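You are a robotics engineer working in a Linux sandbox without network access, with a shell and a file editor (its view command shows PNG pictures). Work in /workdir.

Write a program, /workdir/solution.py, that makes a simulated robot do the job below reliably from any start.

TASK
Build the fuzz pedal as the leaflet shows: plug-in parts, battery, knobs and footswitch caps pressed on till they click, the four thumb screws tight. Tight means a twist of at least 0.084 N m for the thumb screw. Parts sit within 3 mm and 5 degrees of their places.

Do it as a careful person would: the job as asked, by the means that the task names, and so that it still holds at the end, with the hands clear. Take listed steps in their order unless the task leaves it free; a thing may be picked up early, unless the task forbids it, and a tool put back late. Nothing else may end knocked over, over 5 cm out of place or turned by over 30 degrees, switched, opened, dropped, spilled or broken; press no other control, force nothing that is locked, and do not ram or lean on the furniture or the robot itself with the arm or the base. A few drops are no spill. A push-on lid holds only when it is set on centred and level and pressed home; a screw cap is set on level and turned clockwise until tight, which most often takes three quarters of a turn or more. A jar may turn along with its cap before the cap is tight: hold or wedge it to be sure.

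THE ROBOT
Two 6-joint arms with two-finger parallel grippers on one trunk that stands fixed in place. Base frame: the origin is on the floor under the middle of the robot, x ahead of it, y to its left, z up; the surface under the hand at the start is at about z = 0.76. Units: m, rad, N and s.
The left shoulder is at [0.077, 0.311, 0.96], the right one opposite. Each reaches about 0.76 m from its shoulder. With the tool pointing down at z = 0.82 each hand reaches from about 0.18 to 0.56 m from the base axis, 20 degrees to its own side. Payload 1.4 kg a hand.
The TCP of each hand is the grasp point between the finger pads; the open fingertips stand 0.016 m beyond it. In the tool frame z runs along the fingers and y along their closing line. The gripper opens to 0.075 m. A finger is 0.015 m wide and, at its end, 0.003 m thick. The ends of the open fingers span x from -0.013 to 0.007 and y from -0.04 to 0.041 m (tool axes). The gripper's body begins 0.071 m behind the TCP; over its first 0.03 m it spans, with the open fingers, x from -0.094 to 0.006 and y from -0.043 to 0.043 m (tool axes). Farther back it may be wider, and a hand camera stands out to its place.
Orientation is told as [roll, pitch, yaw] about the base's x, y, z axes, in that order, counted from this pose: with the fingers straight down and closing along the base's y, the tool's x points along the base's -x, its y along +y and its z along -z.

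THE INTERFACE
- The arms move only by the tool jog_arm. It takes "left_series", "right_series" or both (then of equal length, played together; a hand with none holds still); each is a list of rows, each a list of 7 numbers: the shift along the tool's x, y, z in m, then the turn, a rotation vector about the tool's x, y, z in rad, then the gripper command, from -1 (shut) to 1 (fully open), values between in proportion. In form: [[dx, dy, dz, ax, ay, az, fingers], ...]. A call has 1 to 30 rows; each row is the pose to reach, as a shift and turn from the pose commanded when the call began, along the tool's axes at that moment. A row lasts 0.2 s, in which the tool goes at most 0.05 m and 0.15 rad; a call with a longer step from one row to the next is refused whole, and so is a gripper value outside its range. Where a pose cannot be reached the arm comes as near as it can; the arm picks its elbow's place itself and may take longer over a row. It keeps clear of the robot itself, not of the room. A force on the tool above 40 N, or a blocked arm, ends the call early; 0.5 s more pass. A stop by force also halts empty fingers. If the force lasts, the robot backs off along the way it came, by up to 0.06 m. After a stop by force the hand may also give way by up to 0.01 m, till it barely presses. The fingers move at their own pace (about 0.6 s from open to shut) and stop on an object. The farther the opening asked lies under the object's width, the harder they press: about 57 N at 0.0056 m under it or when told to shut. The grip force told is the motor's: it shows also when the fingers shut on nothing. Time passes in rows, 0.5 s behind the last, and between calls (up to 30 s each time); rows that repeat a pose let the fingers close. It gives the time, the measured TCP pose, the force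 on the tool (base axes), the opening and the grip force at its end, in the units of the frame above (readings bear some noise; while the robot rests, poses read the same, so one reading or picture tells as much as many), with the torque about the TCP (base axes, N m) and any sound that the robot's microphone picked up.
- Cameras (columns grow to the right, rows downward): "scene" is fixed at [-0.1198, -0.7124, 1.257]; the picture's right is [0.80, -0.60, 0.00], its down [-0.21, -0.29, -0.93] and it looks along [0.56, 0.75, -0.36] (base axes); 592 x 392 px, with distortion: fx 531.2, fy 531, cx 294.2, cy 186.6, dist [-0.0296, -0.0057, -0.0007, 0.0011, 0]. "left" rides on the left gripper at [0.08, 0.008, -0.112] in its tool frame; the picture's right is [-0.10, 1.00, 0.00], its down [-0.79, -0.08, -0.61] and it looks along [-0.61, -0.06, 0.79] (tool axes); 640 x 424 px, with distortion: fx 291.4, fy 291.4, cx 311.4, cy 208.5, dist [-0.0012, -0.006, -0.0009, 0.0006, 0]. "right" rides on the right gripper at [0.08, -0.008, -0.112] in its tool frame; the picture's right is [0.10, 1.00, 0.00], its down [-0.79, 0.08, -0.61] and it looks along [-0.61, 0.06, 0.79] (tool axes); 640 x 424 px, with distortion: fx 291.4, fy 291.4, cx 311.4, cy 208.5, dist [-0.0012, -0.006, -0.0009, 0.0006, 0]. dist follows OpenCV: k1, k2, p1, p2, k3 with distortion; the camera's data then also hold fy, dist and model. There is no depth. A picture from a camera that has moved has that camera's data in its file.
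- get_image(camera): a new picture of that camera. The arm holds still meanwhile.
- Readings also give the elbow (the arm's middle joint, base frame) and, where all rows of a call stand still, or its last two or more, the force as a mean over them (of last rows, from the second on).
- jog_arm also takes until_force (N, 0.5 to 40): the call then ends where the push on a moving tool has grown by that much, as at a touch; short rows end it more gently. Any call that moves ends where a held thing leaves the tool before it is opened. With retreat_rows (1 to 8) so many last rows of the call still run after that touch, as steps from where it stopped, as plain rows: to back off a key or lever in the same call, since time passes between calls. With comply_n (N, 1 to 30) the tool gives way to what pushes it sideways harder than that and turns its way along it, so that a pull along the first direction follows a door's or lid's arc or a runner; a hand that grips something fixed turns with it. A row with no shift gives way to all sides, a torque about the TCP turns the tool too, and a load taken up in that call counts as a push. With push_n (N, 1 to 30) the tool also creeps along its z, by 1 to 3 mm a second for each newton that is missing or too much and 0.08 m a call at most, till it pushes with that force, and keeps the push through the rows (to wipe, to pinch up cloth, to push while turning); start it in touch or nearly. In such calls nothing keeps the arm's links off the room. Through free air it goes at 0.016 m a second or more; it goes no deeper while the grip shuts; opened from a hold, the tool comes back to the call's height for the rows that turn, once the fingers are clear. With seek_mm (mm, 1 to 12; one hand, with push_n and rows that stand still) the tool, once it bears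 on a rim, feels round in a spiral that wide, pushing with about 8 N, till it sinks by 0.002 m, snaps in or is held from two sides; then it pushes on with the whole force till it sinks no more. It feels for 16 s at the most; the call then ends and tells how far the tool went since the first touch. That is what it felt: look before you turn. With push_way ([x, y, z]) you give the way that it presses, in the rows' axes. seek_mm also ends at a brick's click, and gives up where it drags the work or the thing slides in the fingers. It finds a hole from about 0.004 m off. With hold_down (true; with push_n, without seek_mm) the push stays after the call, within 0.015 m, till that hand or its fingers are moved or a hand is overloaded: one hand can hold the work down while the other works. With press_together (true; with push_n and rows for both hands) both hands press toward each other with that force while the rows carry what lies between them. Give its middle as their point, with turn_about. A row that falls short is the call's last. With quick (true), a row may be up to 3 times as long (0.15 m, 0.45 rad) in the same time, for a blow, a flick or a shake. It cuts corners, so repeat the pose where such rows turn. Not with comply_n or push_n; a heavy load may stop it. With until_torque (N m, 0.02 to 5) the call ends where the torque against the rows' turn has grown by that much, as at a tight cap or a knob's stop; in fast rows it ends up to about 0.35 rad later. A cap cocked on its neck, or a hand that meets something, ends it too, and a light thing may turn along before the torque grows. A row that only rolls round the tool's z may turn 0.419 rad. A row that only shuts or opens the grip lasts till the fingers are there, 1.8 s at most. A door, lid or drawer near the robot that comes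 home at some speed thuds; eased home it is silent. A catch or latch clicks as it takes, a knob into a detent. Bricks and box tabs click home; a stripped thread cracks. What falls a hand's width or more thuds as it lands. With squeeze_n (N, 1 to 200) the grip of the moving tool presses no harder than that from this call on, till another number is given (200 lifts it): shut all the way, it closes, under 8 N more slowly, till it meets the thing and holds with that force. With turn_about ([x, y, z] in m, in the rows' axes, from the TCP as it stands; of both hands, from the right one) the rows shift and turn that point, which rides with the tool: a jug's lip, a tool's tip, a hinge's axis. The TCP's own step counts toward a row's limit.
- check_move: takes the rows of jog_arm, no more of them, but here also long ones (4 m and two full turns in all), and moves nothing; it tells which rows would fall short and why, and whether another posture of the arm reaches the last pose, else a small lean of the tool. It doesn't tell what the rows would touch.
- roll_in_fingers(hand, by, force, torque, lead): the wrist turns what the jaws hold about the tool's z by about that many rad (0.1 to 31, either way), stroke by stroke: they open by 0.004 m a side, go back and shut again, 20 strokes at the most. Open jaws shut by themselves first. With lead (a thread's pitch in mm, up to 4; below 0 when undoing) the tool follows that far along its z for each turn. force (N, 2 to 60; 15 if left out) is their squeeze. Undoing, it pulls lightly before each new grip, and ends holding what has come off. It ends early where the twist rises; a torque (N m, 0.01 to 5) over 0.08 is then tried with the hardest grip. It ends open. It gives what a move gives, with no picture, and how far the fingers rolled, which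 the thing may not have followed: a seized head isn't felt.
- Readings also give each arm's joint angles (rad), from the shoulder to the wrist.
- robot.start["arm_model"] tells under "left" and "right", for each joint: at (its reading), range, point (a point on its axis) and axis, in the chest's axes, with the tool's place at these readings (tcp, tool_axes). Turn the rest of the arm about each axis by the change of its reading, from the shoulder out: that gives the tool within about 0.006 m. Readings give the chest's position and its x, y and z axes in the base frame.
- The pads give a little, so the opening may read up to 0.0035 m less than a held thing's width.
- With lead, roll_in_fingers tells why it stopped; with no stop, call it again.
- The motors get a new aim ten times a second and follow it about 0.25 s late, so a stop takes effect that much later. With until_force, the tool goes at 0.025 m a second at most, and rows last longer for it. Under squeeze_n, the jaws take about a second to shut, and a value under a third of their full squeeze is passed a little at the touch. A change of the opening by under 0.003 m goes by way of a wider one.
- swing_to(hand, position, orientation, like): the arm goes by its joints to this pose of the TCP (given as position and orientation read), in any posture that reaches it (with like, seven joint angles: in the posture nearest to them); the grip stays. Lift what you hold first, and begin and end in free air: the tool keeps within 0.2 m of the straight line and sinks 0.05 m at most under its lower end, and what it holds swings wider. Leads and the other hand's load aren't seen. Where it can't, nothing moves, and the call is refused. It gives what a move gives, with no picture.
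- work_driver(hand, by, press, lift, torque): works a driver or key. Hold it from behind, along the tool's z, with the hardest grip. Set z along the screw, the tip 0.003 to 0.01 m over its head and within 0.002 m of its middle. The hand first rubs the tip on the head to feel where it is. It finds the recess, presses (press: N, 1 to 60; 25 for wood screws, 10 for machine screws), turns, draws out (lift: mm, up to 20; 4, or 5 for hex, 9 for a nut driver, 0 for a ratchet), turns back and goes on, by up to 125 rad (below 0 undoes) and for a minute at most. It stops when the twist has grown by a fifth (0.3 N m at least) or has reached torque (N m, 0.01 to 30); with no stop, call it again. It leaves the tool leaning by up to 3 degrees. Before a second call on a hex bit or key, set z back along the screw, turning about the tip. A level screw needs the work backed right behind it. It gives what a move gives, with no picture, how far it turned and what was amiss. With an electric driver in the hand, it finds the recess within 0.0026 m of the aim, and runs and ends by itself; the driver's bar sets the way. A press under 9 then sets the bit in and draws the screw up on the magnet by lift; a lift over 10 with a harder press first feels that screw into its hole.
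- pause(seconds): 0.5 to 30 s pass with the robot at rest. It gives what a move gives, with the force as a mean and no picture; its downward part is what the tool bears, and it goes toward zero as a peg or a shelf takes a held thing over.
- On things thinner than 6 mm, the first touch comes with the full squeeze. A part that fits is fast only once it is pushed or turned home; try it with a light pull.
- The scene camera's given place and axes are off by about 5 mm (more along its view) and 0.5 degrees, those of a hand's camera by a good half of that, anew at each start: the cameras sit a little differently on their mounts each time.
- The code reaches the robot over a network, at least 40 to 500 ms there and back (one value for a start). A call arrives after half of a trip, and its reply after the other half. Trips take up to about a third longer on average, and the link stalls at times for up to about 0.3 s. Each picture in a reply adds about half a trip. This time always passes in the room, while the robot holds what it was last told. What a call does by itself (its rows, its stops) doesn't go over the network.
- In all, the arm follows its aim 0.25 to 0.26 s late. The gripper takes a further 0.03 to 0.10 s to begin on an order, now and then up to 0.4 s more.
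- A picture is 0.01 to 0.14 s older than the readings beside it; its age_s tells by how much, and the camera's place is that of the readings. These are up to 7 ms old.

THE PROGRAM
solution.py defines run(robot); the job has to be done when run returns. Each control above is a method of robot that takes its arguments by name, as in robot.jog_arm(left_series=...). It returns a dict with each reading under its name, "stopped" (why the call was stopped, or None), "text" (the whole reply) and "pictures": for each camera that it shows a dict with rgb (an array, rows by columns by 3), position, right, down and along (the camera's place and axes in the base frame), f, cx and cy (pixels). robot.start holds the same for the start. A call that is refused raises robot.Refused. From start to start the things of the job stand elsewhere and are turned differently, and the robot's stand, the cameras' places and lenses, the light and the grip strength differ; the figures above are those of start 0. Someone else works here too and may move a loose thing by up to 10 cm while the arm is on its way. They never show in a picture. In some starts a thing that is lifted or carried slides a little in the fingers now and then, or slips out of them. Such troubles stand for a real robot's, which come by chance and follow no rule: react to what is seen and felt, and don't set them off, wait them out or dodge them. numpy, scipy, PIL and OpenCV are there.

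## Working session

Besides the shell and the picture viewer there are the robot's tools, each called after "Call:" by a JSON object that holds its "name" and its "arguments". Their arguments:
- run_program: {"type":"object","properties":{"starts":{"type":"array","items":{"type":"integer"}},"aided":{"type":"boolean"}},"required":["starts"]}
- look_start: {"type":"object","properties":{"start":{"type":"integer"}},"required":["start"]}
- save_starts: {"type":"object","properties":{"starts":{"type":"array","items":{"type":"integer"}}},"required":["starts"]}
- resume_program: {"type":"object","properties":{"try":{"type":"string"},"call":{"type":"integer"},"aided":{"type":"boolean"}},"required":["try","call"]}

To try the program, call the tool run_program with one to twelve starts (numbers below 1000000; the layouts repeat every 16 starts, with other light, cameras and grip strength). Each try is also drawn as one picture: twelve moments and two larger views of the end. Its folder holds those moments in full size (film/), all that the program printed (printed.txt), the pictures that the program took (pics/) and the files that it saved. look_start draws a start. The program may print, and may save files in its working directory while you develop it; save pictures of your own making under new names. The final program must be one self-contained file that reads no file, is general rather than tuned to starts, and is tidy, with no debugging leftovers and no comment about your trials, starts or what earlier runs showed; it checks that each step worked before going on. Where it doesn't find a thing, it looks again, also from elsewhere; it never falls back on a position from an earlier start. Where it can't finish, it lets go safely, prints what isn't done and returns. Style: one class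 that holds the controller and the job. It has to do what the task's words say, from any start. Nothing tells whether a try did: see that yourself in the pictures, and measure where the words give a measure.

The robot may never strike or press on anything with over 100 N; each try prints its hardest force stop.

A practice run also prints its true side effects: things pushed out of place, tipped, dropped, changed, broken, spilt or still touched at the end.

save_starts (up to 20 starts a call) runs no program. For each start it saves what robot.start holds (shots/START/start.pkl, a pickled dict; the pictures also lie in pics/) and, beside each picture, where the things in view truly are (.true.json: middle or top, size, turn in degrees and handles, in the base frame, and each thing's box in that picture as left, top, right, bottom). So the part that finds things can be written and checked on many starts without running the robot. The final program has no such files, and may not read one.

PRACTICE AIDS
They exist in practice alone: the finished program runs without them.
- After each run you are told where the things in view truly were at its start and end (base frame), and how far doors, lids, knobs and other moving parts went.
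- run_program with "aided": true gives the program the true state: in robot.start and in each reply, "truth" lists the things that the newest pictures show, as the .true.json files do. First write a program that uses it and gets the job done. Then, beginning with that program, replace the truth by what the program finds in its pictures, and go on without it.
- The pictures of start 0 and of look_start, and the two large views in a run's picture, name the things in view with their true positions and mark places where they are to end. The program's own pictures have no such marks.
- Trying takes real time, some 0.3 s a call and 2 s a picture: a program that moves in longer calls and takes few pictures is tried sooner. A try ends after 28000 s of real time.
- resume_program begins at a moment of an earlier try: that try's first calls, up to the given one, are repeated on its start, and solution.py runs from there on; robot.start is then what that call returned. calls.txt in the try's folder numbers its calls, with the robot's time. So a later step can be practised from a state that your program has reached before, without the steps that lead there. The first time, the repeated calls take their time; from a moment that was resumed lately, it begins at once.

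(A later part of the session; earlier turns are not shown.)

Call:
{"name": "run_program", "arguments": {"starts": [32,35,37,38,39,41,42,43,44,45,46,47]}}

```text
start 32: the program ran to its end; ended at 1587 s after 684 calls; force stops 0; side effects: fuzz lid is still touched; picture: runs/025_start32/film.png
truly, at the start (base frame, m): circuit board middle [0.618, 0.178, 0.817], turned -90.0 degrees; pedal face panel middle [0.589, -0.217, 0.805], turned -93.0 degrees; transistor middle [0.478, 0.139, 0.793], turned -103.0 degrees; capacitor middle [0.552, 0.09, 0.795], turned -123.0 degrees; capacitor middle [0.589, 0.256, 0.795], turned 116.0 degrees; amplifier chip middle [0.559, 0.134, 0.791], turned 69.0 degrees; relay middle [0.613, 0.101, 0.794], turned 38.0 degrees; pedal battery middle [0.489, 0.194, 0.8], turned 18.0 degrees; thumb screw middle [0.464, -0.138, 0.796], turned 177.0 degrees; thumb screw middle [0.461, -0.186, 0.796], turned 177.0 degrees; thumb screw middle [0.465, -0.253, 0.795], turned 28.0 degrees; thumb screw middle [0.456, -0.282, 0.796], turned 177.0 degrees; pedal knob middle [0.503, -0.14, 0.794], turned -93.0 degrees; pedal knob middle [0.499, -0.212, 0.794], turned -43.0 degrees; pedal knob middle [0.495, -0.284, 0.794], turned 7.0 degrees; footswitch cap middle [0.501, -0.176, 0.791], turned -93.0 degrees
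truly, at the end (base frame, m): circuit board middle [0.365, -0.089, 0.792], turned -89.0 degrees; pedal face panel middle [0.289, -0.401, 0.931], turned 179.0 degrees; transistor middle [0.343, -0.12, 0.781], turned -19.0 degrees; transistor middle [0.342, -0.058, 0.781], turned 94.0 degrees; capacitor middle [0.366, -0.12, 0.784], turned -126.0 degrees; capacitor middle [0.365, -0.058, 0.784], turned 116.0 degrees; amplifier chip middle [0.342, -0.089, 0.78], turned 90.0 degrees; relay middle [0.365, -0.089, 0.783], turned 91.0 degrees; pedal battery middle [0.309, -0.089, 0.775], turned -89.0 degrees; thumb screw middle [0.464, -0.138, 0.796], turned 177.0 degrees; thumb screw middle [0.461, -0.186, 0.796], turned 177.0 degrees; thumb screw middle [0.465, -0.253, 0.795], turned 28.0 degrees; thumb screw middle [0.456, -0.282, 0.796], turned 177.0 degrees; pedal knob middle [0.503, -0.14, 0.794], turned -93.0 degrees; pedal knob middle [0.499, -0.212, 0.794], turned -43.0 degrees; pedal knob middle [0.495, -0.284, 0.794], turned 7.0 degrees
surve 16, fetch 27, boar 36, capa 35, capa 41, chip 94, rela 39, tran 30, tran 36, batt 39, surve 17, fetch 27, pane 246 FAILED, park 0, park 1
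Setback: the fingers did not close on the chip. | Setback: the panel does not lie in its place. | Setback: the panel does not lie in its place. | Setback: the panel does not lie in its place. | Setback: the panel does not lie in its place. | Setback: the fingers did not close on the panel. | Not done: fit a panel, fit a screw, fit a screw, fit a screw, fit a screw, tighten a screw, tighten a screw, tighten a screw, tighten a screw, fit a knob, fit a knob, fit a knob, fit a cap, fit a cap.

start 35: the program ran to its end; ended at 2747 s after 1389 calls; force stops 0; side effects: none; picture: runs/025_start35/film.png
truly, at the start (base frame, m): circuit board middle [0.618, 0.178, 0.817], turned -90.0 degrees; pedal face panel middle [0.606, -0.218, 0.805], turned -90.0 degrees; transistor middle [0.473, 0.18, 0.793], turned -140.0 degrees; transistor middle [0.538, 0.167, 0.793], turned 104.0 degrees; capacitor middle [0.564, 0.151, 0.795], turned 32.0 degrees; capacitor middle [0.463, 0.101, 0.791], turned -77.0 degrees; amplifier chip middle [0.625, 0.261, 0.791], turned -164.0 degrees; relay middle [0.592, 0.1, 0.794], turned -109.0 degrees; pedal battery middle [0.538, 0.218, 0.795], turned -86.0 degrees; thumb screw middle [0.477, -0.146, 0.796], turned -180.0 degrees; thumb screw middle [0.477, -0.194, 0.796], turned -180.0 degrees; thumb screw middle [0.463, -0.221, 0.795], turned 92.0 degrees; thumb screw middle [0.477, -0.29, 0.796], turned -180.0 degrees; pedal knob middle [0.516, -0.146, 0.794], turned -90.0 degrees; pedal knob middle [0.516, -0.218, 0.794], turned -40.0 degrees; pedal knob middle [0.516, -0.29, 0.794], turned 10.0 degrees
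truly, at the end (base frame, m): circuit board middle [0.394, -0.089, 0.792], turned -91.0 degrees; pedal face panel middle [0.374, -0.088, 0.803], turned -91.0 degrees; transistor middle [0.371, -0.057, 0.781], turned -109.0 degrees; capacitor middle [0.394, -0.058, 0.783], turned 162.0 degrees; capacitor middle [0.393, -0.12, 0.784], turned -115.0 degrees; amplifier chip middle [0.371, -0.089, 0.78], turned 89.0 degrees; relay middle [0.394, -0.089, 0.783], turned -91.0 degrees; pedal battery middle [0.337, -0.088, 0.775], turned -90.0 degrees; thumb screw middle [0.324, -0.023, 0.804], turned -120.0 degrees; thumb screw middle [0.425, -0.153, 0.804], turned -165.0 degrees; thumb screw middle [0.323, -0.152, 0.804], turned 162.0 degrees; thumb screw middle [0.426, -0.024, 0.804], turned -159.0 degrees; pedal knob middle [0.517, -0.146, 0.794], turned -90.0 degrees; pedal knob middle [0.516, -0.218, 0.794], turned -40.0 degrees; pedal knob middle [0.516, -0.29, 0.794], turned 10.0 degrees; footswitch cap middle [0.517, -0.182, 0.791], turned -90.0 degrees
surve 16, fetch 29, boar 34, capa 89, capa 39, chip 40, rela 64, tran 41, tran 50, batt 195, surve 17, fetch 27, pane 56, scre 49, scre 53, scre 57, scre 532 FAILED, park 0, park 1
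Setback: the screw does not lie in its place. | Setback: a screw is not to be found. | Setback: a screw is not to be found. | Setback: a screw is not to be found. | Setback: a screw is not to be found. | Not done: fit a screw, tighten a screw, tighten a screw, tighten a screw, tighten a screw, fit a knob, fit a knob, fit a knob, fit a cap, fit a cap.

start 37: the program ran to its end; ended at 2656 s after 1148 calls; force stops 0; side effects: none; picture: runs/025_start37/film.png
truly, at the start (base frame, m): circuit board middle [0.618, 0.178, 0.817], turned -90.0 degrees; pedal face panel middle [0.593, -0.21, 0.805], turned -89.0 degrees; transistor middle [0.521, 0.102, 0.793], turned -74.0 degrees; capacitor middle [0.493, 0.264, 0.795], turned 156.0 degrees; capacitor middle [0.629, 0.265, 0.795], turned 141.0 degrees; amplifier chip middle [0.488, 0.114, 0.798], turned -99.0 degrees; relay middle [0.561, 0.131, 0.794], turned 30.0 degrees; pedal battery middle [0.538, 0.218, 0.795], turned -86.0 degrees; thumb screw middle [0.463, -0.14, 0.796], turned -179.0 degrees; thumb screw middle [0.464, -0.188, 0.796], turned -179.0 degrees; thumb screw middle [0.464, -0.236, 0.796], turned -179.0 degrees; thumb screw middle [0.465, -0.284, 0.796], turned -179.0 degrees; pedal knob middle [0.502, -0.139, 0.794], turned -89.0 degrees; pedal knob middle [0.503, -0.211, 0.794], turned -39.0 degrees; pedal knob middle [0.504, -0.283, 0.794], turned 11.0 degrees; footswitch cap middle [0.502, -0.175, 0.791], turned -89.0 degrees
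truly, at the end (base frame, m): circuit board middle [0.372, -0.094, 0.792], turned -113.0 degrees; pedal face panel middle [0.354, -0.086, 0.803], turned -113.0 degrees; transistor middle [0.338, -0.114, 0.781], turned -78.0 degrees; capacitor middle [0.359, -0.123, 0.783], turned 102.0 degrees; capacitor middle [0.384, -0.066, 0.783], turned 147.0 degrees; amplifier chip middle [0.351, -0.085, 0.78], turned -113.0 degrees; relay middle [0.372, -0.094, 0.782], turned 67.0 degrees; pedal battery middle [0.32, -0.072, 0.775], turned -112.0 degrees; thumb screw middle [0.426, -0.047, 0.801], turned -142.0 degrees; thumb screw middle [0.282, -0.126, 0.801], turned 45.0 degrees; thumb screw middle [0.332, -0.007, 0.801], turned -30.0 degrees; thumb screw middle [0.376, -0.166, 0.801], turned 20.0 degrees; pedal knob middle [0.406, -0.07, 0.809], turned -115.0 degrees; pedal knob middle [0.392, -0.103, 0.809], turned -112.0 degrees; pedal knob middle [0.378, -0.136, 0.809], turned -113.0 degrees; footswitch cap middle [0.343, -0.036, 0.814], turned 104.0 degrees
surve 16, fetch 27, boar 43, capa 29, capa 34, chip 44, rela 44, tran 44, tran 39, batt 42, surve 17, fetch 28, pane 106, scre 42, scre 49, scre 47, scre 70, tight 61, tight 66, tight 63, tight 56, knob 41, knob 31, knob 29, cap 42, cap 37, park 0, park 1
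Setback: the panel does not lie in its place. | The pedal is built.

start 38: the program ran to its end; ended at 2537 s after 1099 calls; force stops 0; side effects: none; picture: runs/025_start38/film.png
truly, at the start (base frame, m): circuit board middle [0.618, 0.178, 0.817], turned -90.0 degrees; pedal face panel middle [0.606, -0.218, 0.805], turned -90.0 degrees; transistor middle [0.545, 0.146, 0.793], turned 44.0 degrees; capacitor middle [0.497, 0.203, 0.795], turned -5.0 degrees; capacitor middle [0.602, 0.104, 0.795], turned 6.0 degrees; amplifier chip middle [0.473, 0.145, 0.791], turned 94.0 degrees; relay middle [0.536, 0.11, 0.795], turned 38.0 degrees; pedal battery middle [0.538, 0.218, 0.795], turned -86.0 degrees; thumb screw middle [0.477, -0.146, 0.796], turned -180.0 degrees; thumb screw middle [0.477, -0.194, 0.796], turned -180.0 degrees; thumb screw middle [0.474, -0.258, 0.795], turned 172.0 degrees; thumb screw middle [0.477, -0.29, 0.796], turned -180.0 degrees; pedal knob middle [0.516, -0.146, 0.794], turned -90.0 degrees; pedal knob middle [0.516, -0.218, 0.794], turned -40.0 degrees; pedal knob middle [0.516, -0.29, 0.794], turned 10.0 degrees; footswitch cap middle [0.516, -0.182, 0.791], turned -90.0 degrees
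truly, at the end (base frame, m): circuit board middle [0.374, -0.086, 0.792], turned -114.0 degrees; pedal face panel middle [0.358, -0.079, 0.803], turned -113.0 degrees; transistor middle [0.341, -0.105, 0.781], turned 97.0 degrees; capacitor middle [0.362, -0.114, 0.784], turned 121.0 degrees; capacitor middle [0.387, -0.058, 0.784], turned 21.0 degrees; amplifier chip middle [0.353, -0.077, 0.78], turned 66.0 degrees; relay middle [0.374, -0.086, 0.782], turned 66.0 degrees; pedal battery middle [0.324, -0.063, 0.775], turned -113.0 degrees; thumb screw middle [0.337, 0.001, 0.801], turned -32.0 degrees; thumb screw middle [0.379, -0.158, 0.801], turned -142.0 degrees; thumb screw middle [0.285, -0.117, 0.801], turned -160.0 degrees; thumb screw middle [0.43, -0.039, 0.801], turned 157.0 degrees; pedal knob middle [0.38, -0.128, 0.809], turned -113.0 degrees; pedal knob middle [0.395, -0.095, 0.809], turned -114.0 degrees; pedal knob middle [0.409, -0.062, 0.809], turned -113.0 degrees; footswitch cap middle [0.314, -0.105, 0.814], turned 154.0 degrees
surve 16, fetch 29, boar 46, capa 35, capa 31, chip 38, rela 30, tran 36, tran 50, batt 36, surve 17, fetch 27, pane 53, scre 39, scre 39, scre 74, scre 39, tight 76, tight 61, tight 69, tight 68, knob 38, knob 39, knob 33, cap 38, cap 41, park 0, park 1
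The pedal is built.

start 39: the program ran to its end; ended at 4086 s after 1546 calls; force stops 0; side effects: none; picture: runs/025_start39/film.png
truly, at the start (base frame, m): circuit board middle [0.618, 0.178, 0.817], turned -90.0 degrees; pedal face panel middle [0.6, -0.216, 0.805], turned -89.0 degrees; transistor middle [0.654, 0.102, 0.793], turned -108.0 degrees; transistor middle [0.592, 0.099, 0.793], turned 157.0 degrees; capacitor middle [0.467, 0.137, 0.795], turned 93.0 degrees; capacitor middle [0.489, 0.11, 0.796], turned -90.0 degrees; amplifier chip middle [0.537, 0.163, 0.791], turned 55.0 degrees; relay middle [0.557, 0.11, 0.794], turned -155.0 degrees; pedal battery middle [0.538, 0.218, 0.795], turned -86.0 degrees; thumb screw middle [0.47, -0.146, 0.796], turned -179.0 degrees; thumb screw middle [0.471, -0.194, 0.796], turned -179.0 degrees; thumb screw middle [0.471, -0.242, 0.796], turned -179.0 degrees; thumb screw middle [0.472, -0.29, 0.796], turned -179.0 degrees; pedal knob middle [0.509, -0.146, 0.794], turned -89.0 degrees; pedal knob middle [0.51, -0.218, 0.794], turned -39.0 degrees; pedal knob middle [0.511, -0.29, 0.794], turned 11.0 degrees
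truly, at the end (base frame, m): circuit board middle [0.376, 0.024, 0.792], turned -89.0 degrees; pedal face panel middle [0.6, -0.216, 0.805], turned -89.0 degrees; transistor middle [0.658, 0.101, 0.793], turned -108.0 degrees; transistor middle [0.596, 0.098, 0.793], turned 157.0 degrees; capacitor middle [0.377, -0.007, 0.783], turned -99.0 degrees; capacitor middle [0.376, 0.055, 0.783], turned 90.0 degrees; amplifier chip middle [0.353, 0.024, 0.78], turned 90.0 degrees; relay middle [0.376, 0.024, 0.782], turned -89.0 degrees; thumb screw middle [0.47, -0.146, 0.796], turned -179.0 degrees; thumb screw middle [0.471, -0.194, 0.796], turned -179.0 degrees; thumb screw middle [0.471, -0.242, 0.796], turned -179.0 degrees; thumb screw middle [0.472, -0.29, 0.796], turned -179.0 degrees; pedal knob middle [0.509, -0.146, 0.794], turned -89.0 degrees; pedal knob middle [0.51, -0.218, 0.794], turned -39.0 degrees; pedal knob middle [0.511, -0.29, 0.794], turned 11.0 degrees; footswitch cap middle [0.509, -0.182, 0.791], turned -89.0 degrees
surve 16, fetch 34, boar 38, capa 38, capa 33, chip 42, rela 47, tran 1297 FAILED, park 1, park 0
Setback: a transistor is not to be found. | Setback: a transistor is not to be found. | Setback: a transistor is not to be found. | Setback: a transistor is not to be found. | Setback: a transistor is not to be found. | Not done: fit a transistor, fit a transistor, fit a battery, find the parts on the right, bring the enclosure near, fit a panel, fit a screw, fit a screw, fit a screw, fit a screw, tighten a screw, tighten a screw, tighten a screw, tighten a screw, fit a knob, fit a knob, fit a knob, fit a cap, fit a cap.

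start 41: the program ran to its end; ended at 3298 s after 1351 calls; force stops 0; side effects: none; picture: runs/025_start41/film.png
truly, at the start (base frame, m): circuit board middle [0.618, 0.178, 0.817], turned -90.0 degrees; pedal face panel middle [0.606, -0.218, 0.805], turned -90.0 degrees; transistor middle [0.498, 0.232, 0.791], turned 160.0 degrees; capacitor middle [0.477, 0.253, 0.795], turned 175.0 degrees; capacitor middle [0.542, 0.094, 0.795], turned -89.0 degrees; amplifier chip middle [0.622, 0.257, 0.791], turned 163.0 degrees; relay middle [0.52, 0.138, 0.794], turned -109.0 degrees; pedal battery middle [0.533, 0.231, 0.795], turned -74.0 degrees; thumb screw middle [0.477, -0.146, 0.796], turned -180.0 degrees; thumb screw middle [0.477, -0.194, 0.796], turned -180.0 degrees; thumb screw middle [0.477, -0.242, 0.796], turned -180.0 degrees; thumb screw middle [0.477, -0.29, 0.796], turned -180.0 degrees; pedal knob middle [0.516, -0.146, 0.794], turned -90.0 degrees; pedal knob middle [0.516, -0.218, 0.794], turned -40.0 degrees; pedal knob middle [0.516, -0.29, 0.794], turned 10.0 degrees; footswitch cap middle [0.516, -0.182, 0.791], turned -90.0 degrees
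truly, at the end (base frame, m): circuit board middle [0.372, -0.092, 0.792], turned -119.0 degrees; pedal face panel middle [0.356, -0.082, 0.803], turned -119.0 degrees; transistor middle [0.336, -0.107, 0.781], turned -93.0 degrees; capacitor middle [0.356, -0.119, 0.783], turned 45.0 degrees; capacitor middle [0.387, -0.065, 0.783], turned 50.0 degrees; amplifier chip middle [0.352, -0.08, 0.78], turned 61.0 degrees; relay middle [0.372, -0.091, 0.783], turned -119.0 degrees; pedal battery middle [0.323, -0.064, 0.775], turned -119.0 degrees; thumb screw middle [0.341, -0.001, 0.801], turned 89.0 degrees; thumb screw middle [0.369, -0.163, 0.801], turned 151.0 degrees; thumb screw middle [0.431, -0.049, 0.801], turned 133.0 degrees; thumb screw middle [0.28, -0.114, 0.801], turned 138.0 degrees; pedal knob middle [0.373, -0.134, 0.809], turned -119.0 degrees; pedal knob middle [0.391, -0.102, 0.809], turned -118.0 degrees; pedal knob middle [0.408, -0.071, 0.809], turned -118.0 degrees; footswitch cap middle [0.309, -0.105, 0.814], turned -105.0 degrees
surve 16, fetch 32, boar 55, capa 47, capa 42, chip 50, rela 32, tran 103, tran 103, batt 77, surve 17, fetch 31, pane 42, scre 48, scre 39, scre 87, scre 45, tight 69, tight 79, tight 66, tight 66, knob 34, knob 39, knob 45, cap 36, cap 50, park 0, park 1
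Setback: no grip takes the transistor where it is to go. | 763   SLID [0.5 0.2 2.1] [-0.4 -0.5 -0.0] | Setback: the screw does not lie in its place. | 1331   SLID [4.1 0.0 2.3] [-0.1 2.4 0.1] | The pedal is built.

start 42: the program ran to its end; ended at 3502 s after 1481 calls; force stops 0; side effects: none; picture: runs/025_start42/film.png
truly, at the start (base frame, m): circuit board middle [0.618, 0.178, 0.817], turned -90.0 degrees; pedal face panel middle [0.603, -0.21, 0.805], turned -88.0 degrees; transistor middle [0.573, 0.101, 0.793], turned -72.0 degrees; transistor middle [0.504, 0.15, 0.793], turned -93.0 degrees; capacitor middle [0.646, 0.1, 0.795], turned -48.0 degrees; capacitor middle [0.466, 0.097, 0.795], turned 30.0 degrees; amplifier chip middle [0.543, 0.104, 0.791], turned 18.0 degrees; relay middle [0.556, 0.161, 0.796], turned -125.0 degrees; pedal battery middle [0.538, 0.218, 0.795], turned -86.0 degrees; thumb screw middle [0.471, -0.143, 0.796], turned -178.0 degrees; thumb screw middle [0.473, -0.191, 0.796], turned -178.0 degrees; thumb screw middle [0.467, -0.227, 0.795], turned 59.0 degrees; thumb screw middle [0.476, -0.287, 0.796], turned -178.0 degrees; pedal knob middle [0.51, -0.142, 0.794], turned -88.0 degrees; pedal knob middle [0.513, -0.213, 0.794], turned -38.0 degrees; pedal knob middle [0.515, -0.285, 0.794], turned 12.0 degrees
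truly, at the end (base frame, m): circuit board middle [0.357, -0.107, 0.792], turned -126.0 degrees; pedal face panel middle [0.342, -0.095, 0.803], turned -126.0 degrees; transistor middle [0.357, -0.068, 0.781], turned -82.0 degrees; transistor middle [0.32, -0.118, 0.781], turned 35.0 degrees; capacitor middle [0.375, -0.082, 0.784], turned -29.0 degrees; capacitor middle [0.338, -0.132, 0.784], turned -35.0 degrees; amplifier chip middle [0.338, -0.093, 0.78], turned 54.0 degrees; relay middle [0.357, -0.107, 0.783], turned 54.0 degrees; pedal battery middle [0.312, -0.074, 0.775], turned -126.0 degrees; thumb screw middle [0.421, -0.073, 0.801], turned -8.0 degrees; thumb screw middle [0.345, -0.178, 0.801], turned 142.0 degrees; thumb screw middle [0.262, -0.118, 0.801], turned 85.0 degrees; thumb screw middle [0.338, -0.013, 0.801], turned 55.0 degrees; pedal knob middle [0.396, -0.091, 0.809], turned -125.0 degrees; pedal knob middle [0.374, -0.12, 0.809], turned -126.0 degrees; pedal knob middle [0.353, -0.149, 0.809], turned -126.0 degrees
surve 16, fetch 31, boar 47, capa 32, capa 35, chip 119, rela 86, tran 37, tran 102, batt 38, surve 17, fetch 51, pane 51, scre 42, scre 100, scre 40, scre 90, tight 65, tight 99, tight 66, tight 107, knob 38, knob 31, knob 49, cap 46, cap 44, park 0, park 2
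179   SLID [-3.9 -0.1 1.6] [0.3 -9.2 -0.3] | Setback: the screw does not lie in its place. | Setback: the pedal is not where it was. | Setback: the fingers did not close on the pedal. | The pedal is built.

start 43: the program ran to its end; ended at 2689 s after 1082 calls; force stops 0; side effects: none; picture: runs/025_start43/film.png
truly, at the start (base frame, m): circuit board middle [0.619, 0.147, 0.817], turned 88.0 degrees; pedal face panel middle [0.596, -0.208, 0.805], turned -90.0 degrees; transistor middle [0.615, 0.236, 0.793], turned -164.0 degrees; transistor middle [0.489, 0.144, 0.794], turned -90.0 degrees; capacitor middle [0.559, 0.091, 0.795], turned -122.0 degrees; capacitor middle [0.521, 0.119, 0.795], turned 103.0 degrees; amplifier chip middle [0.655, 0.234, 0.791], turned 102.0 degrees; relay middle [0.548, 0.163, 0.794], turned 95.0 degrees; pedal battery middle [0.536, 0.228, 0.795], turned -162.0 degrees; thumb screw middle [0.466, -0.137, 0.796], turned -180.0 degrees; thumb screw middle [0.467, -0.185, 0.796], turned -180.0 degrees; thumb screw middle [0.467, -0.233, 0.796], turned -180.0 degrees; thumb screw middle [0.467, -0.281, 0.796], turned -180.0 degrees; pedal knob middle [0.505, -0.136, 0.794], turned -90.0 degrees; pedal knob middle [0.506, -0.208, 0.794], turned -40.0 degrees; pedal knob middle [0.506, -0.28, 0.794], turned 10.0 degrees
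truly, at the end (base frame, m): circuit board middle [0.373, -0.096, 0.792], turned -95.0 degrees; pedal face panel middle [0.354, -0.095, 0.803], turned -95.0 degrees; transistor middle [0.347, -0.125, 0.781], turned 167.0 degrees; capacitor middle [0.376, -0.065, 0.784], turned -64.0 degrees; capacitor middle [0.37, -0.127, 0.784], turned -145.0 degrees; amplifier chip middle [0.35, -0.094, 0.78], turned 85.0 degrees; relay middle [0.373, -0.096, 0.783], turned 85.0 degrees; pedal battery middle [0.317, -0.091, 0.775], turned -96.0 degrees; thumb screw middle [0.411, -0.035, 0.801], turned 112.0 degrees; thumb screw middle [0.297, -0.154, 0.801], turned 126.0 degrees; thumb screw middle [0.399, -0.163, 0.801], turned 155.0 degrees; thumb screw middle [0.309, -0.025, 0.801], turned 24.0 degrees; pedal knob middle [0.398, -0.062, 0.809], turned -94.0 degrees; pedal knob middle [0.395, -0.098, 0.809], turned -95.0 degrees; pedal knob middle [0.392, -0.134, 0.809], turned -95.0 degrees; footswitch cap middle [0.328, -0.05, 0.814], turned -31.0 degrees
surve 16, fetch 28, boar 72, capa 35, capa 33, chip 45, rela 32, tran 47, tran 71, batt 38, surve 17, fetch 32, pane 41, scre 44, scre 44, scre 41, scre 33, tight 59, tight 62, tight 58, tight 58, knob 31, knob 38, knob 30, cap 40, cap 35, park 0, park 2
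Setback: the fingers did not close on the board. | The pedal is built.

start 44: the program ran to its end; ended at 2717 s after 1332 calls; force stops 0; side effects: none; picture: runs/025_start44/film.png
truly, at the start (base frame, m): circuit board middle [0.618, 0.178, 0.817], turned -90.0 degrees; pedal face panel middle [0.606, -0.218, 0.805], turned -90.0 degrees; transistor middle [0.474, 0.208, 0.793], turned 50.0 degrees; transistor middle [0.575, 0.09, 0.793], turned -80.0 degrees; capacitor middle [0.544, 0.167, 0.795], turned -107.0 degrees; capacitor middle [0.485, 0.155, 0.795], turned -83.0 degrees; amplifier chip middle [0.577, 0.266, 0.791], turned 167.0 degrees; relay middle [0.64, 0.096, 0.794], turned 104.0 degrees; pedal battery middle [0.538, 0.218, 0.795], turned -86.0 degrees; thumb screw middle [0.477, -0.146, 0.796], turned -180.0 degrees; thumb screw middle [0.477, -0.194, 0.796], turned -180.0 degrees; thumb screw middle [0.477, -0.242, 0.796], turned -180.0 degrees; thumb screw middle [0.477, -0.29, 0.796], turned -180.0 degrees; pedal knob middle [0.516, -0.146, 0.794], turned -90.0 degrees; pedal knob middle [0.516, -0.218, 0.794], turned -40.0 degrees; pedal knob middle [0.516, -0.29, 0.794], turned 10.0 degrees
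truly, at the end (base frame, m): circuit board middle [0.346, -0.096, 0.792], turned -90.0 degrees; pedal face panel middle [0.328, -0.095, 0.803], turned -90.0 degrees; transistor middle [0.323, -0.127, 0.781], turned 175.0 degrees; transistor middle [0.323, -0.065, 0.781], turned -35.0 degrees; capacitor middle [0.346, -0.065, 0.784], turned 19.0 degrees; capacitor middle [0.346, -0.127, 0.784], turned -116.0 degrees; amplifier chip middle [0.323, -0.096, 0.78], turned 90.0 degrees; relay middle [0.346, -0.096, 0.783], turned 89.0 degrees; pedal battery middle [0.29, -0.095, 0.775], turned -90.0 degrees; thumb screw middle [0.379, -0.031, 0.804], turned -173.0 degrees; thumb screw middle [0.276, -0.16, 0.804], turned -136.0 degrees; thumb screw middle [0.477, -0.29, 0.796], turned -180.0 degrees; pedal knob middle [0.516, -0.146, 0.794], turned -90.0 degrees; pedal knob middle [0.516, -0.218, 0.794], turned -40.0 degrees; pedal knob middle [0.516, -0.29, 0.794], turned 10.0 degrees; footswitch cap middle [0.516, -0.182, 0.791], turned -90.0 degrees
surve 16, fetch 30, boar 37, capa 37, capa 33, chip 47, rela 57, tran 39, tran 66, batt 40, surve 17, fetch 28, pane 214, scre 98, scre 46, scre 526 FAILED, park 0, park 1
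Setback: the panel does not lie in its place. | Setback: the screw does not lie in its place. | Setback: a screw is not to be found. | Setback: a screw is not to be found. | Setback: a screw is not to be found. | Setback: a screw is not to be found. | Not done: fit a screw, fit a screw, tighten a screw, tighten a screw, tighten a screw, tighten a screw, fit a knob, fit a knob, fit a knob, fit a cap, fit a cap.

start 45: the program ran to its end; ended at 3482 s after 1527 calls; force stops 0; side effects: none; picture: runs/025_start45/film.png
truly, at the start (base frame, m): circuit board middle [0.618, 0.178, 0.817], turned -90.0 degrees; pedal face panel middle [0.602, -0.214, 0.805], turned -90.0 degrees; transistor middle [0.562, 0.13, 0.793], turned -99.0 degrees; transistor middle [0.624, 0.094, 0.793], turned -31.0 degrees; capacitor middle [0.635, 0.262, 0.795], turned 59.0 degrees; capacitor middle [0.655, 0.092, 0.795], turned 73.0 degrees; amplifier chip middle [0.502, 0.089, 0.791], turned -22.0 degrees; relay middle [0.56, 0.246, 0.794], turned -17.0 degrees; pedal battery middle [0.497, 0.236, 0.799], turned -36.0 degrees; thumb screw middle [0.474, -0.142, 0.796], turned 180.0 degrees; thumb screw middle [0.476, -0.178, 0.795], turned 49.0 degrees; thumb screw middle [0.46, -0.215, 0.795], turned -158.0 degrees; thumb screw middle [0.461, -0.3, 0.795], turned -162.0 degrees; pedal knob middle [0.513, -0.142, 0.794], turned -90.0 degrees; pedal knob middle [0.512, -0.214, 0.794], turned -40.0 degrees; pedal knob middle [0.464, -0.256, 0.794], turned -99.0 degrees
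truly, at the end (base frame, m): circuit board middle [0.376, -0.115, 0.792], turned -125.0 degrees; pedal face panel middle [0.361, -0.104, 0.803], turned -124.0 degrees; transistor middle [0.339, -0.127, 0.783], turned -144.0 degrees; capacitor middle [0.358, -0.14, 0.784], turned 21.0 degrees; capacitor middle [0.394, -0.09, 0.784], turned 90.0 degrees; amplifier chip middle [0.357, -0.102, 0.781], turned -125.0 degrees; relay middle [0.376, -0.115, 0.783], turned 55.0 degrees; pedal battery middle [0.33, -0.083, 0.775], turned -125.0 degrees; thumb screw middle [0.366, -0.186, 0.801], turned 125.0 degrees; thumb screw middle [0.355, -0.022, 0.801], turned -82.0 degrees; thumb screw middle [0.282, -0.128, 0.801], turned -155.0 degrees; thumb screw middle [0.439, -0.08, 0.801], turned 121.0 degrees; pedal knob middle [0.373, -0.157, 0.809], turned -124.0 degrees; pedal knob middle [0.394, -0.128, 0.809], turned -125.0 degrees; pedal knob middle [0.414, -0.099, 0.809], turned -124.0 degrees; footswitch cap middle [0.312, -0.121, 0.814], turned -164.0 degrees
surve 16, fetch 30, boar 30, capa 37, capa 110, chip 52, rela 41, tran 219, tran 46, batt 81, surve 17, fetch 29, pane 57, scre 43, scre 35, scre 38, scre 36, tight 170, tight 59, tight 63, tight 67, knob 95, knob 42, knob 35, cap 35, cap 43, park 0, park 1
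Setback: the battery has slipped out of the fingers. | Setback: the pedal is not where it was. | Setback: the pedal is not where it was. | Setback: the pedal is not where it was. | Setback: the fingers did not close on the pedal. | The pedal is built.

start 46: the program ran to its end; ended at 2724 s after 1076 calls; force stops 0; side effects: none; picture: runs/025_start46/film.png
truly, at the start (base frame, m): circuit board middle [0.618, 0.178, 0.817], turned -90.0 degrees; pedal face panel middle [0.606, -0.218, 0.805], turned -90.0 degrees; transistor middle [0.502, 0.249, 0.793], turned 22.0 degrees; transistor middle [0.489, 0.144, 0.794], turned -90.0 degrees; capacitor middle [0.514, 0.108, 0.795], turned -119.0 degrees; capacitor middle [0.489, 0.174, 0.796], turned -168.0 degrees; amplifier chip middle [0.583, 0.093, 0.791], turned 177.0 degrees; relay middle [0.645, 0.265, 0.794], turned -174.0 degrees; pedal battery middle [0.538, 0.218, 0.795], turned -86.0 degrees; thumb screw middle [0.477, -0.146, 0.796], turned 180.0 degrees; thumb screw middle [0.465, -0.202, 0.795], turned -128.0 degrees; thumb screw middle [0.477, -0.242, 0.796], turned 180.0 degrees; thumb screw middle [0.477, -0.29, 0.796], turned 180.0 degrees; pedal knob middle [0.516, -0.146, 0.794], turned -90.0 degrees; pedal knob middle [0.516, -0.218, 0.794], turned -40.0 degrees; footswitch cap middle [0.516, -0.182, 0.791], turned -90.0 degrees
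truly, at the end (base frame, m): circuit board middle [0.353, 0.024, 0.792], turned -90.0 degrees; pedal face panel middle [0.606, -0.218, 0.805], turned -90.0 degrees; transistor middle [0.33, -0.006, 0.781], turned 147.0 degrees; capacitor middle [0.353, 0.055, 0.784], turned -84.0 degrees; capacitor middle [0.353, -0.007, 0.784], turned 78.0 degrees; amplifier chip middle [0.33, 0.024, 0.78], turned 90.0 degrees; relay middle [0.353, 0.024, 0.783], turned 90.0 degrees; pedal battery middle [0.557, 0.2, 0.795], turned -66.0 degrees; thumb screw middle [0.477, -0.146, 0.796], turned 180.0 degrees; thumb screw middle [0.465, -0.202, 0.795], turned -128.0 degrees; thumb screw middle [0.477, -0.242, 0.796], turned 180.0 degrees; thumb screw middle [0.477, -0.29, 0.796], turned 180.0 degrees; pedal knob middle [0.516, -0.146, 0.794], turned -90.0 degrees; pedal knob middle [0.516, -0.218, 0.794], turned -40.0 degrees; footswitch cap middle [0.516, -0.182, 0.791], turned -90.0 degrees; footswitch cap middle [0.516, -0.254, 0.791], turned -90.0 degrees
surve 16, fetch 33, boar 29, capa 61, capa 46, chip 39, rela 44, tran 46, tran 759 FAILED, park 3, park 0
Setback: the fingers did not close on the transistor. | Setback: the transistor lies where it cannot be gripped. | Setback: a transistor is not to be found. | Setback: a transistor is not to be found. | Setback: a transistor is not to be found. | Not done: fit a transistor, fit a battery, find the parts on the right, bring the enclosure near, fit a panel, fit a screw, fit a screw, fit a screw, fit a screw, tighten a screw, tighten a screw, tighten a screw, tighten a screw, fit a knob, fit a knob, fit a knob, fit a cap, fit a cap.

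start 47: the program ran to its end; ended at 2922 s after 1316 calls; force stops 0; side effects: none; picture: runs/025_start47/film.png
truly, at the start (base frame, m): circuit board middle [0.618, 0.178, 0.817], turned -90.0 degrees; pedal face panel middle [0.606, -0.218, 0.805], turned -90.0 degrees; transistor middle [0.542, 0.169, 0.793], turned -97.0 degrees; capacitor middle [0.512, 0.196, 0.791], turned -131.0 degrees; capacitor middle [0.564, 0.131, 0.795], turned 118.0 degrees; amplifier chip middle [0.52, 0.139, 0.791], turned -66.0 degrees; relay middle [0.554, 0.095, 0.794], turned -111.0 degrees; pedal battery middle [0.538, 0.218, 0.795], turned -86.0 degrees; thumb screw middle [0.477, -0.146, 0.796], turned 180.0 degrees; thumb screw middle [0.476, -0.208, 0.795], turned -11.0 degrees; thumb screw middle [0.477, -0.242, 0.796], turned 180.0 degrees; thumb screw middle [0.477, -0.29, 0.796], turned 180.0 degrees; pedal knob middle [0.516, -0.146, 0.794], turned -90.0 degrees; pedal knob middle [0.516, -0.218, 0.794], turned -40.0 degrees; pedal knob middle [0.516, -0.29, 0.794], turned 10.0 degrees; footswitch cap middle [0.516, -0.182, 0.791], turned -90.0 degrees
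truly, at the end (base frame, m): circuit board middle [0.394, -0.108, 0.792], turned -105.0 degrees; pedal face panel middle [0.376, -0.103, 0.803], turned -106.0 degrees; transistor middle [0.363, -0.132, 0.781], turned -89.0 degrees; capacitor middle [0.386, -0.138, 0.784], turned 35.0 degrees; amplifier chip middle [0.372, -0.102, 0.78], turned -105.0 degrees; relay middle [0.394, -0.108, 0.783], turned -105.0 degrees; pedal battery middle [0.34, -0.093, 0.775], turned -105.0 degrees; thumb screw middle [0.407, -0.179, 0.801], turned 147.0 degrees; thumb screw middle [0.309, -0.151, 0.801], turned -90.0 degrees; thumb screw middle [0.442, -0.054, 0.801], turned 159.0 degrees; thumb screw middle [0.344, -0.027, 0.801], turned -141.0 degrees; pedal knob middle [0.425, -0.079, 0.809], turned -106.0 degrees; pedal knob middle [0.415, -0.114, 0.809], turned -107.0 degrees; pedal knob middle [0.405, -0.148, 0.809], turned -107.0 degrees; footswitch cap middle [0.358, -0.054, 0.814], turned -162.0 degrees; footswitch cap middle [0.335, -0.135, 0.814], turned -173.0 degrees
surve 16, fetch 29, boar 35, capa 96, capa 38, chip 36, rela 38, tran 40, tran 119, batt 63, surve 17, fetch 26, pane 66, scre 46, scre 44, scre 59, scre 38, tight 67, tight 76, tight 70, tight 61, knob 43, knob 57, knob 47, cap 45, cap 43, park 0, park 1
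Setback: the right arm was stopped on its way. | The pedal is built.
```

```bash
cd /workdir; for s in 37 38 41 42 43 45 47; do echo "## $s"; grep -E '===== tighten| wind|Setback' runs/025_start$s/log.txt | awk '/===== tighten/{printf "\n"; f=1; next} /Setback/{if(f)printf " [%s]",$0; next} {if($3==0||$3>=11) printf " %s/%s:T%d y%s |",$3,$4,$6*100,$13}'; echo; done
```

```text
## 37

 0/18:T6 y-0.6 | 11/18:T13 y-0.4 | 12/55:T20 y-0.5 | 13/55:T22 y-3.4 |
 0/18:T3 y-3.6 | 11/18:T9 y-5.0 | 12/55:T13 y-5.1 | 12/18:T13 y-5.1 | 13/55:T17 y-6.1 | 14/55:T18 y-13.8 |
 0/18:T6 y-16.5 | 11/18:T5 y-16.0 | 12/55:T16 y-16.3 | 13/55:T22 y-16.8 |
 0/18:T6 y-16.9 | 11/18:T13 y-18.8 | 12/55:T21 y-18.9 | 13/55:T30 y-20.4 |
## 38

 0/18:T3 y0.3 | 11/18:T7 y0.5 | 12/55:T9 y0.8 | 12/18:T12 y0.8 | 13/55:T21 y0.0 | 14/55:T24 y-0.2 |
 0/18:T1 y-0.5 | 11/18:T5 y-0.9 | 12/55:T14 y-0.7 | 12/18:T11 y-0.7 | 13/55:T17 y-3.2 | 14/55:T25 y-12.1 |
 0/18:T7 y-13.4 | 11/18:T9 y-13.4 | 12/55:T13 y-13.8 | 12/18:T10 y-13.8 | 13/55:T19 y-15.2 | 14/55:T24 y-15.8 |
 0/18:T6 y-20.4 | 11/18:T7 y-21.9 | 12/55:T17 y-22.0 | 13/55:T19 y-22.4 |
## 41

 0/18:T6 y1.5 | 11/18:T5 y1.6 | 12/55:T12 y1.7 | 12/18:T8 y1.7 | 13/55:T16 y1.6 | 14/55:T21 y-1.0 |
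 0/18:T4 y-3.4 | 11/18:T8 y-4.1 | 12/55:T11 y-4.2 | 12/18:T7 y-4.2 | 13/55:T14 y-5.2 | 13/18:T13 y-5.2 | 14/55:T26 y-14.8 | 15/55:T22 y-17.6 |
 0/18:T3 y-22.0 | 11/18:T12 y-20.5 | 12/55:T16 y-20.4 | 13/55:T28 y-20.2 |
 0/18:T2 y-21.1 | 11/18:T9 y-24.1 | 12/55:T14 y-24.2 | 12/18:T12 y-24.2 | 13/55:T23 y-24.9 | 14/55:T23 y-26.1 |
## 42

 0/18:T5 y-0.9 | 11/18:T9 y-1.6 | 12/55:T12 y-2.0 | 12/18:T11 y-2.0 | 13/55:T19 y-12.0 | 14/55:T17 y-13.2 |
 0/18:T5 y-1.8 | 11/18:T8 y-2.6 | 12/55:T13 y-2.6 | 12/18:T13 y-2.6 | 13/55:T21 y-3.2 | 14/55:T30 y-4.6 |
 0/18:T6 y-6.9 | 11/18:T12 y-7.3 | 12/55:T13 y-7.5 | 12/18:T6 y-7.5 | 13/55:T25 y-8.1 | 14/55:T22 y-8.6 |
 0/18:T4 y-12.3 | 11/18:T13 y-13.8 | 12/55:T19 y-13.9 | 13/55:T13 y-14.0 | 13/18:T14 y-14.0 | 14/55:T25 y-14.2 | [Setback: the pedal is not where it was.] [Setback: the fingers did not close on the pedal.] 15/55:T26 y-32.1 | 16/55:T25 y-34.3 |
## 43

 0/18:T5 y1.7 | 11/18:T8 y2.3 | 12/55:T16 y2.5 | 13/55:T21 y2.3 |
 0/18:T7 y1.5 | 11/18:T9 y0.8 | 12/55:T14 y0.6 | 12/18:T12 y0.6 | 13/55:T23 y-0.2 | 14/55:T28 y-0.5 |
 0/18:T3 y-4.2 | 11/18:T9 y-3.7 | 12/55:T10 y-3.5 | 12/18:T11 y-3.5 | 13/55:T22 y-4.2 | 14/55:T21 y-4.2 |
 0/18:T8 y-4.1 | 11/18:T12 y-3.4 | 12/55:T13 y-3.6 | 12/18:T9 y-3.6 | 13/55:T26 y-3.6 | 14/55:T17 y-3.5 |
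## 45

 0/18:T7 y-0.7 | 11/18:T12 y-0.5 | 12/55:T15 y-0.3 | 12/18:T11 y-0.3 | 13/55:T21 y-0.5 | 14/55:T15 y-1.2 | 14/18:T9 y-1.2 | 15/55:T17 y-3.8 | [Setback: the pedal is not where it was.] 16/55:T19 y-0.6 | [Setback: the pedal is not where it was.] 17/55:T25 y-0.3 | 18/55:T30 y-8.4 |
 0/18:T3 y-11.2 | 11/18:T14 y-11.5 | 12/55:T15 y-11.5 | 12/18:T13 y-11.5 | 13/55:T26 y-11.6 | 14/55:T28 y-13.1 |
 0/18:T2 y-16.9 | 11/18:T5 y-16.6 | 12/55:T19 y-16.2 | 13/55:T19 y-16.6 |
 0/18:T3 y-16.8 | 11/18:T7 y-17.7 | 12/55:T14 y-17.9 | 12/18:T10 y-17.9 | 13/55:T20 y-18.4 | 14/55:T19 y-18.4 | [Setback: the pedal is not where it was.] [Setback: the fingers did not close on the pedal.]
## 47

 0/18:T6 y4.2 | 11/18:T10 y5.1 | 12/55:T19 y4.9 | 13/55:T16 y4.5 |
 0/18:T5 y-1.6 | 11/18:T11 y-2.8 | 12/55:T9 y-2.6 | 12/18:T15 y-2.6 | 13/55:T17 y-4.3 | 14/55:T24 y-4.9 |
 0/18:T3 y-4.5 | 11/18:T7 y-6.4 | 12/55:T14 y-5.8 | 12/18:T5 y-5.8 | 13/55:T37 y-7.6 | 14/55:T23 y-8.8 |
 0/18:T6 y-8.4 | 11/18:T7 y-9.1 | 12/55:T19 y-9.4 | 13/55:T26 y-9.5 |
```

```bash
cd /workdir; python3 dev/steps.py runs/025_start32 12 | cut -c1-165 | head -90
```

```text
 437 ===== install right panel cpu 181
 439 plan panel direct contact [-0.0 0.0 13.4] w 59.4 lean 22 22 room 9
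 446 gripped 59.4 pre: panel s0.64 n315 u6.1 calls 7
 448 lifted 59.4 panel s0.57 n256 u0.6 [1.2 -0.0 20.5]
 450  aim True enclosure s0.69 n124 u2.3 panel s0.65 n256 u0.5 [-3.9 -3.3 24.4][-0.6 0.8 -0.2]
 459  aim True enclosure s0.69 n120 u1.7 panel s0.66 n256 u0.2 [-0.5 -0.3 20.8][0.1 -0.1 -0.3]
 468  aim True enclosure s0.56 n91 u3.1 panel s0.65 n245 u0.3 [-2.1 -1.8 10.7][-0.3 0.4 -0.0]
 477 ENTERED panel
 478   down [-0.2 0.4 1.0][0.2 -0.0 0.1] [-0.3 0.3 3.9]
 487 sits False [-0.1 -0.4 1.8][1.0 -0.9 0.3] panel s0.67 n243 u2.7 ; panel s0.59 n290 u2.8
Setback: the panel does not lie in its place.
 487 RECOVER None 75.0
 496 outline enclosure True [352.78 -84.63 759.64] yaw 1.1 tilt 0.0
 500 tour enclosure s0.84 n47 u3.5 ; enclosure s0.73 n69 u2.7 [353.03 -83.74 759.93] yaw 1.1 tilt 0.1
 502 plan panel direct contact [-0.0 0.0 13.7] w 59.4 lean 1 0 room 9
 508 gripped 59.4 pre: panel s0.64 n286 u6.0 calls 6
 510 lifted 59.4 panel s0.72 n252 u0.9 [-2.0 0.2 22.2]
 512  aim True enclosure s0.77 n87 u3.3 panel s0.71 n252 u0.4 [0.1 -1.0 26.3][-0.3 0.1 -0.3]
 520  aim True enclosure s0.77 n85 u1.2 panel s0.68 n252 u0.5 [-0.1 -0.0 20.5][0.2 -0.1 -0.1]
 529  aim True enclosure s0.77 n70 u2.0 panel s0.68 n246 u0.5 [0.9 0.1 12.0][-0.1 -0.2 -0.4]
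 538   push 3 [-0.1 0.1 2.3][0.2 -0.2 0.1] [0.5 1.1 -0.5]
 539 ENTERED panel
 540   down [0.0 0.1 1.7][0.2 -0.2 0.1] [0.1 -0.1 1.6]
 549 sits False [-0.1 -0.6 1.7][1.1 -0.8 0.4] panel s0.67 n244 u3.9 ; panel s0.60 n291 u2.7
Setback: the panel does not lie in its place.
 549 RECOVER None 75.0
 558 plan panel direct contact [-0.0 0.0 13.7] w 59.4 lean 1 0 room 9
 566 gripped 59.5 pre: panel s0.57 n283 u3.2 calls 8
 568 lifted 59.5 panel s0.72 n251 u1.0 [-2.2 0.2 21.4]
 570  aim True enclosure s0.73 n86 u4.1 panel s0.72 n252 u0.1 [-0.2 -0.7 26.2][-0.3 0.0 -0.0]
 579  aim True enclosure s0.75 n87 u1.3 panel s0.71 n252 u0.3 [0.5 0.3 21.1][0.2 -0.5 0.1]
 586  aim True enclosure s0.73 n60 u1.1 panel s0.69 n243 u0.9 [-0.9 -0.4 11.2][-0.3 0.0 -0.1]
 595   down [-0.6 0.1 1.9][-0.1 0.1 0.2] [-2.7 -1.7 0.9]
 595 ENTERED panel
 596   down [-0.2 0.3 1.6][-0.0 0.0 0.2] [-1.4 -0.3 2.3]
 605 sits False [-0.4 -0.9 1.8][1.2 -0.9 0.3] panel s0.68 n243 u4.3 ; panel s0.61 n285 u3.2
Setback: the panel does not lie in its place.
 605 RECOVER None 75.1
 613 plan panel direct contact [-0.0 0.0 13.7] w 59.4 lean 1 0 room 9
 621 gripped 59.4 pre: panel s0.63 n281 u6.6 calls 8
 623 lifted 59.4 panel s0.72 n251 u0.9 [-1.5 0.2 22.3]
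 625  aim True enclosure s0.74 n86 u4.8 panel s0.71 n251 u0.1 [-0.6 -0.5 25.3][-0.4 0.1 -0.2]
 629  aim True enclosure s0.76 n87 u2.4 panel s0.70 n251 u0.1 [0.5 0.0 20.2][-0.1 -0.1 0.1]
 631   down [-0.5 -0.5 11.1][-0.2 0.1 0.0] [-0.8 -0.1 0.7]
 632  aim True enclosure s0.76 n60 u2.5 panel s0.69 n244 u0.2 [-0.5 -0.5 11.0][-0.3 0.1 0.0]
 640   down [1.4 1.1 4.9][0.2 -0.4 -0.0] [-2.4 -0.2 2.7]
 641   push 3 [1.3 0.7 4.6][0.1 -0.4 -0.1] [1.0 -0.3 1.0]
 644  aim True enclosure s0.77 n60 u2.8 panel s0.69 n243 u0.2 [1.0 0.5 6.1][0.1 -0.5 -0.1]
 652 ENTERED panel
 653   down [-0.4 0.0 2.2][-0.0 0.1 -0.0] [-2.4 -0.4 1.0]
 662 sits False [-0.5 -0.9 1.7][1.0 -1.0 0.1] panel s0.68 n243 u2.2 ; panel s0.58 n295 u2.2
Setback: the panel does not lie in its place.
 662 RECOVER None 75.3
 670 plan panel direct contact [0.0 0.0 17.1] w 4.0 lean 1 0 room 9
Setback: the fingers did not close on the panel.
```

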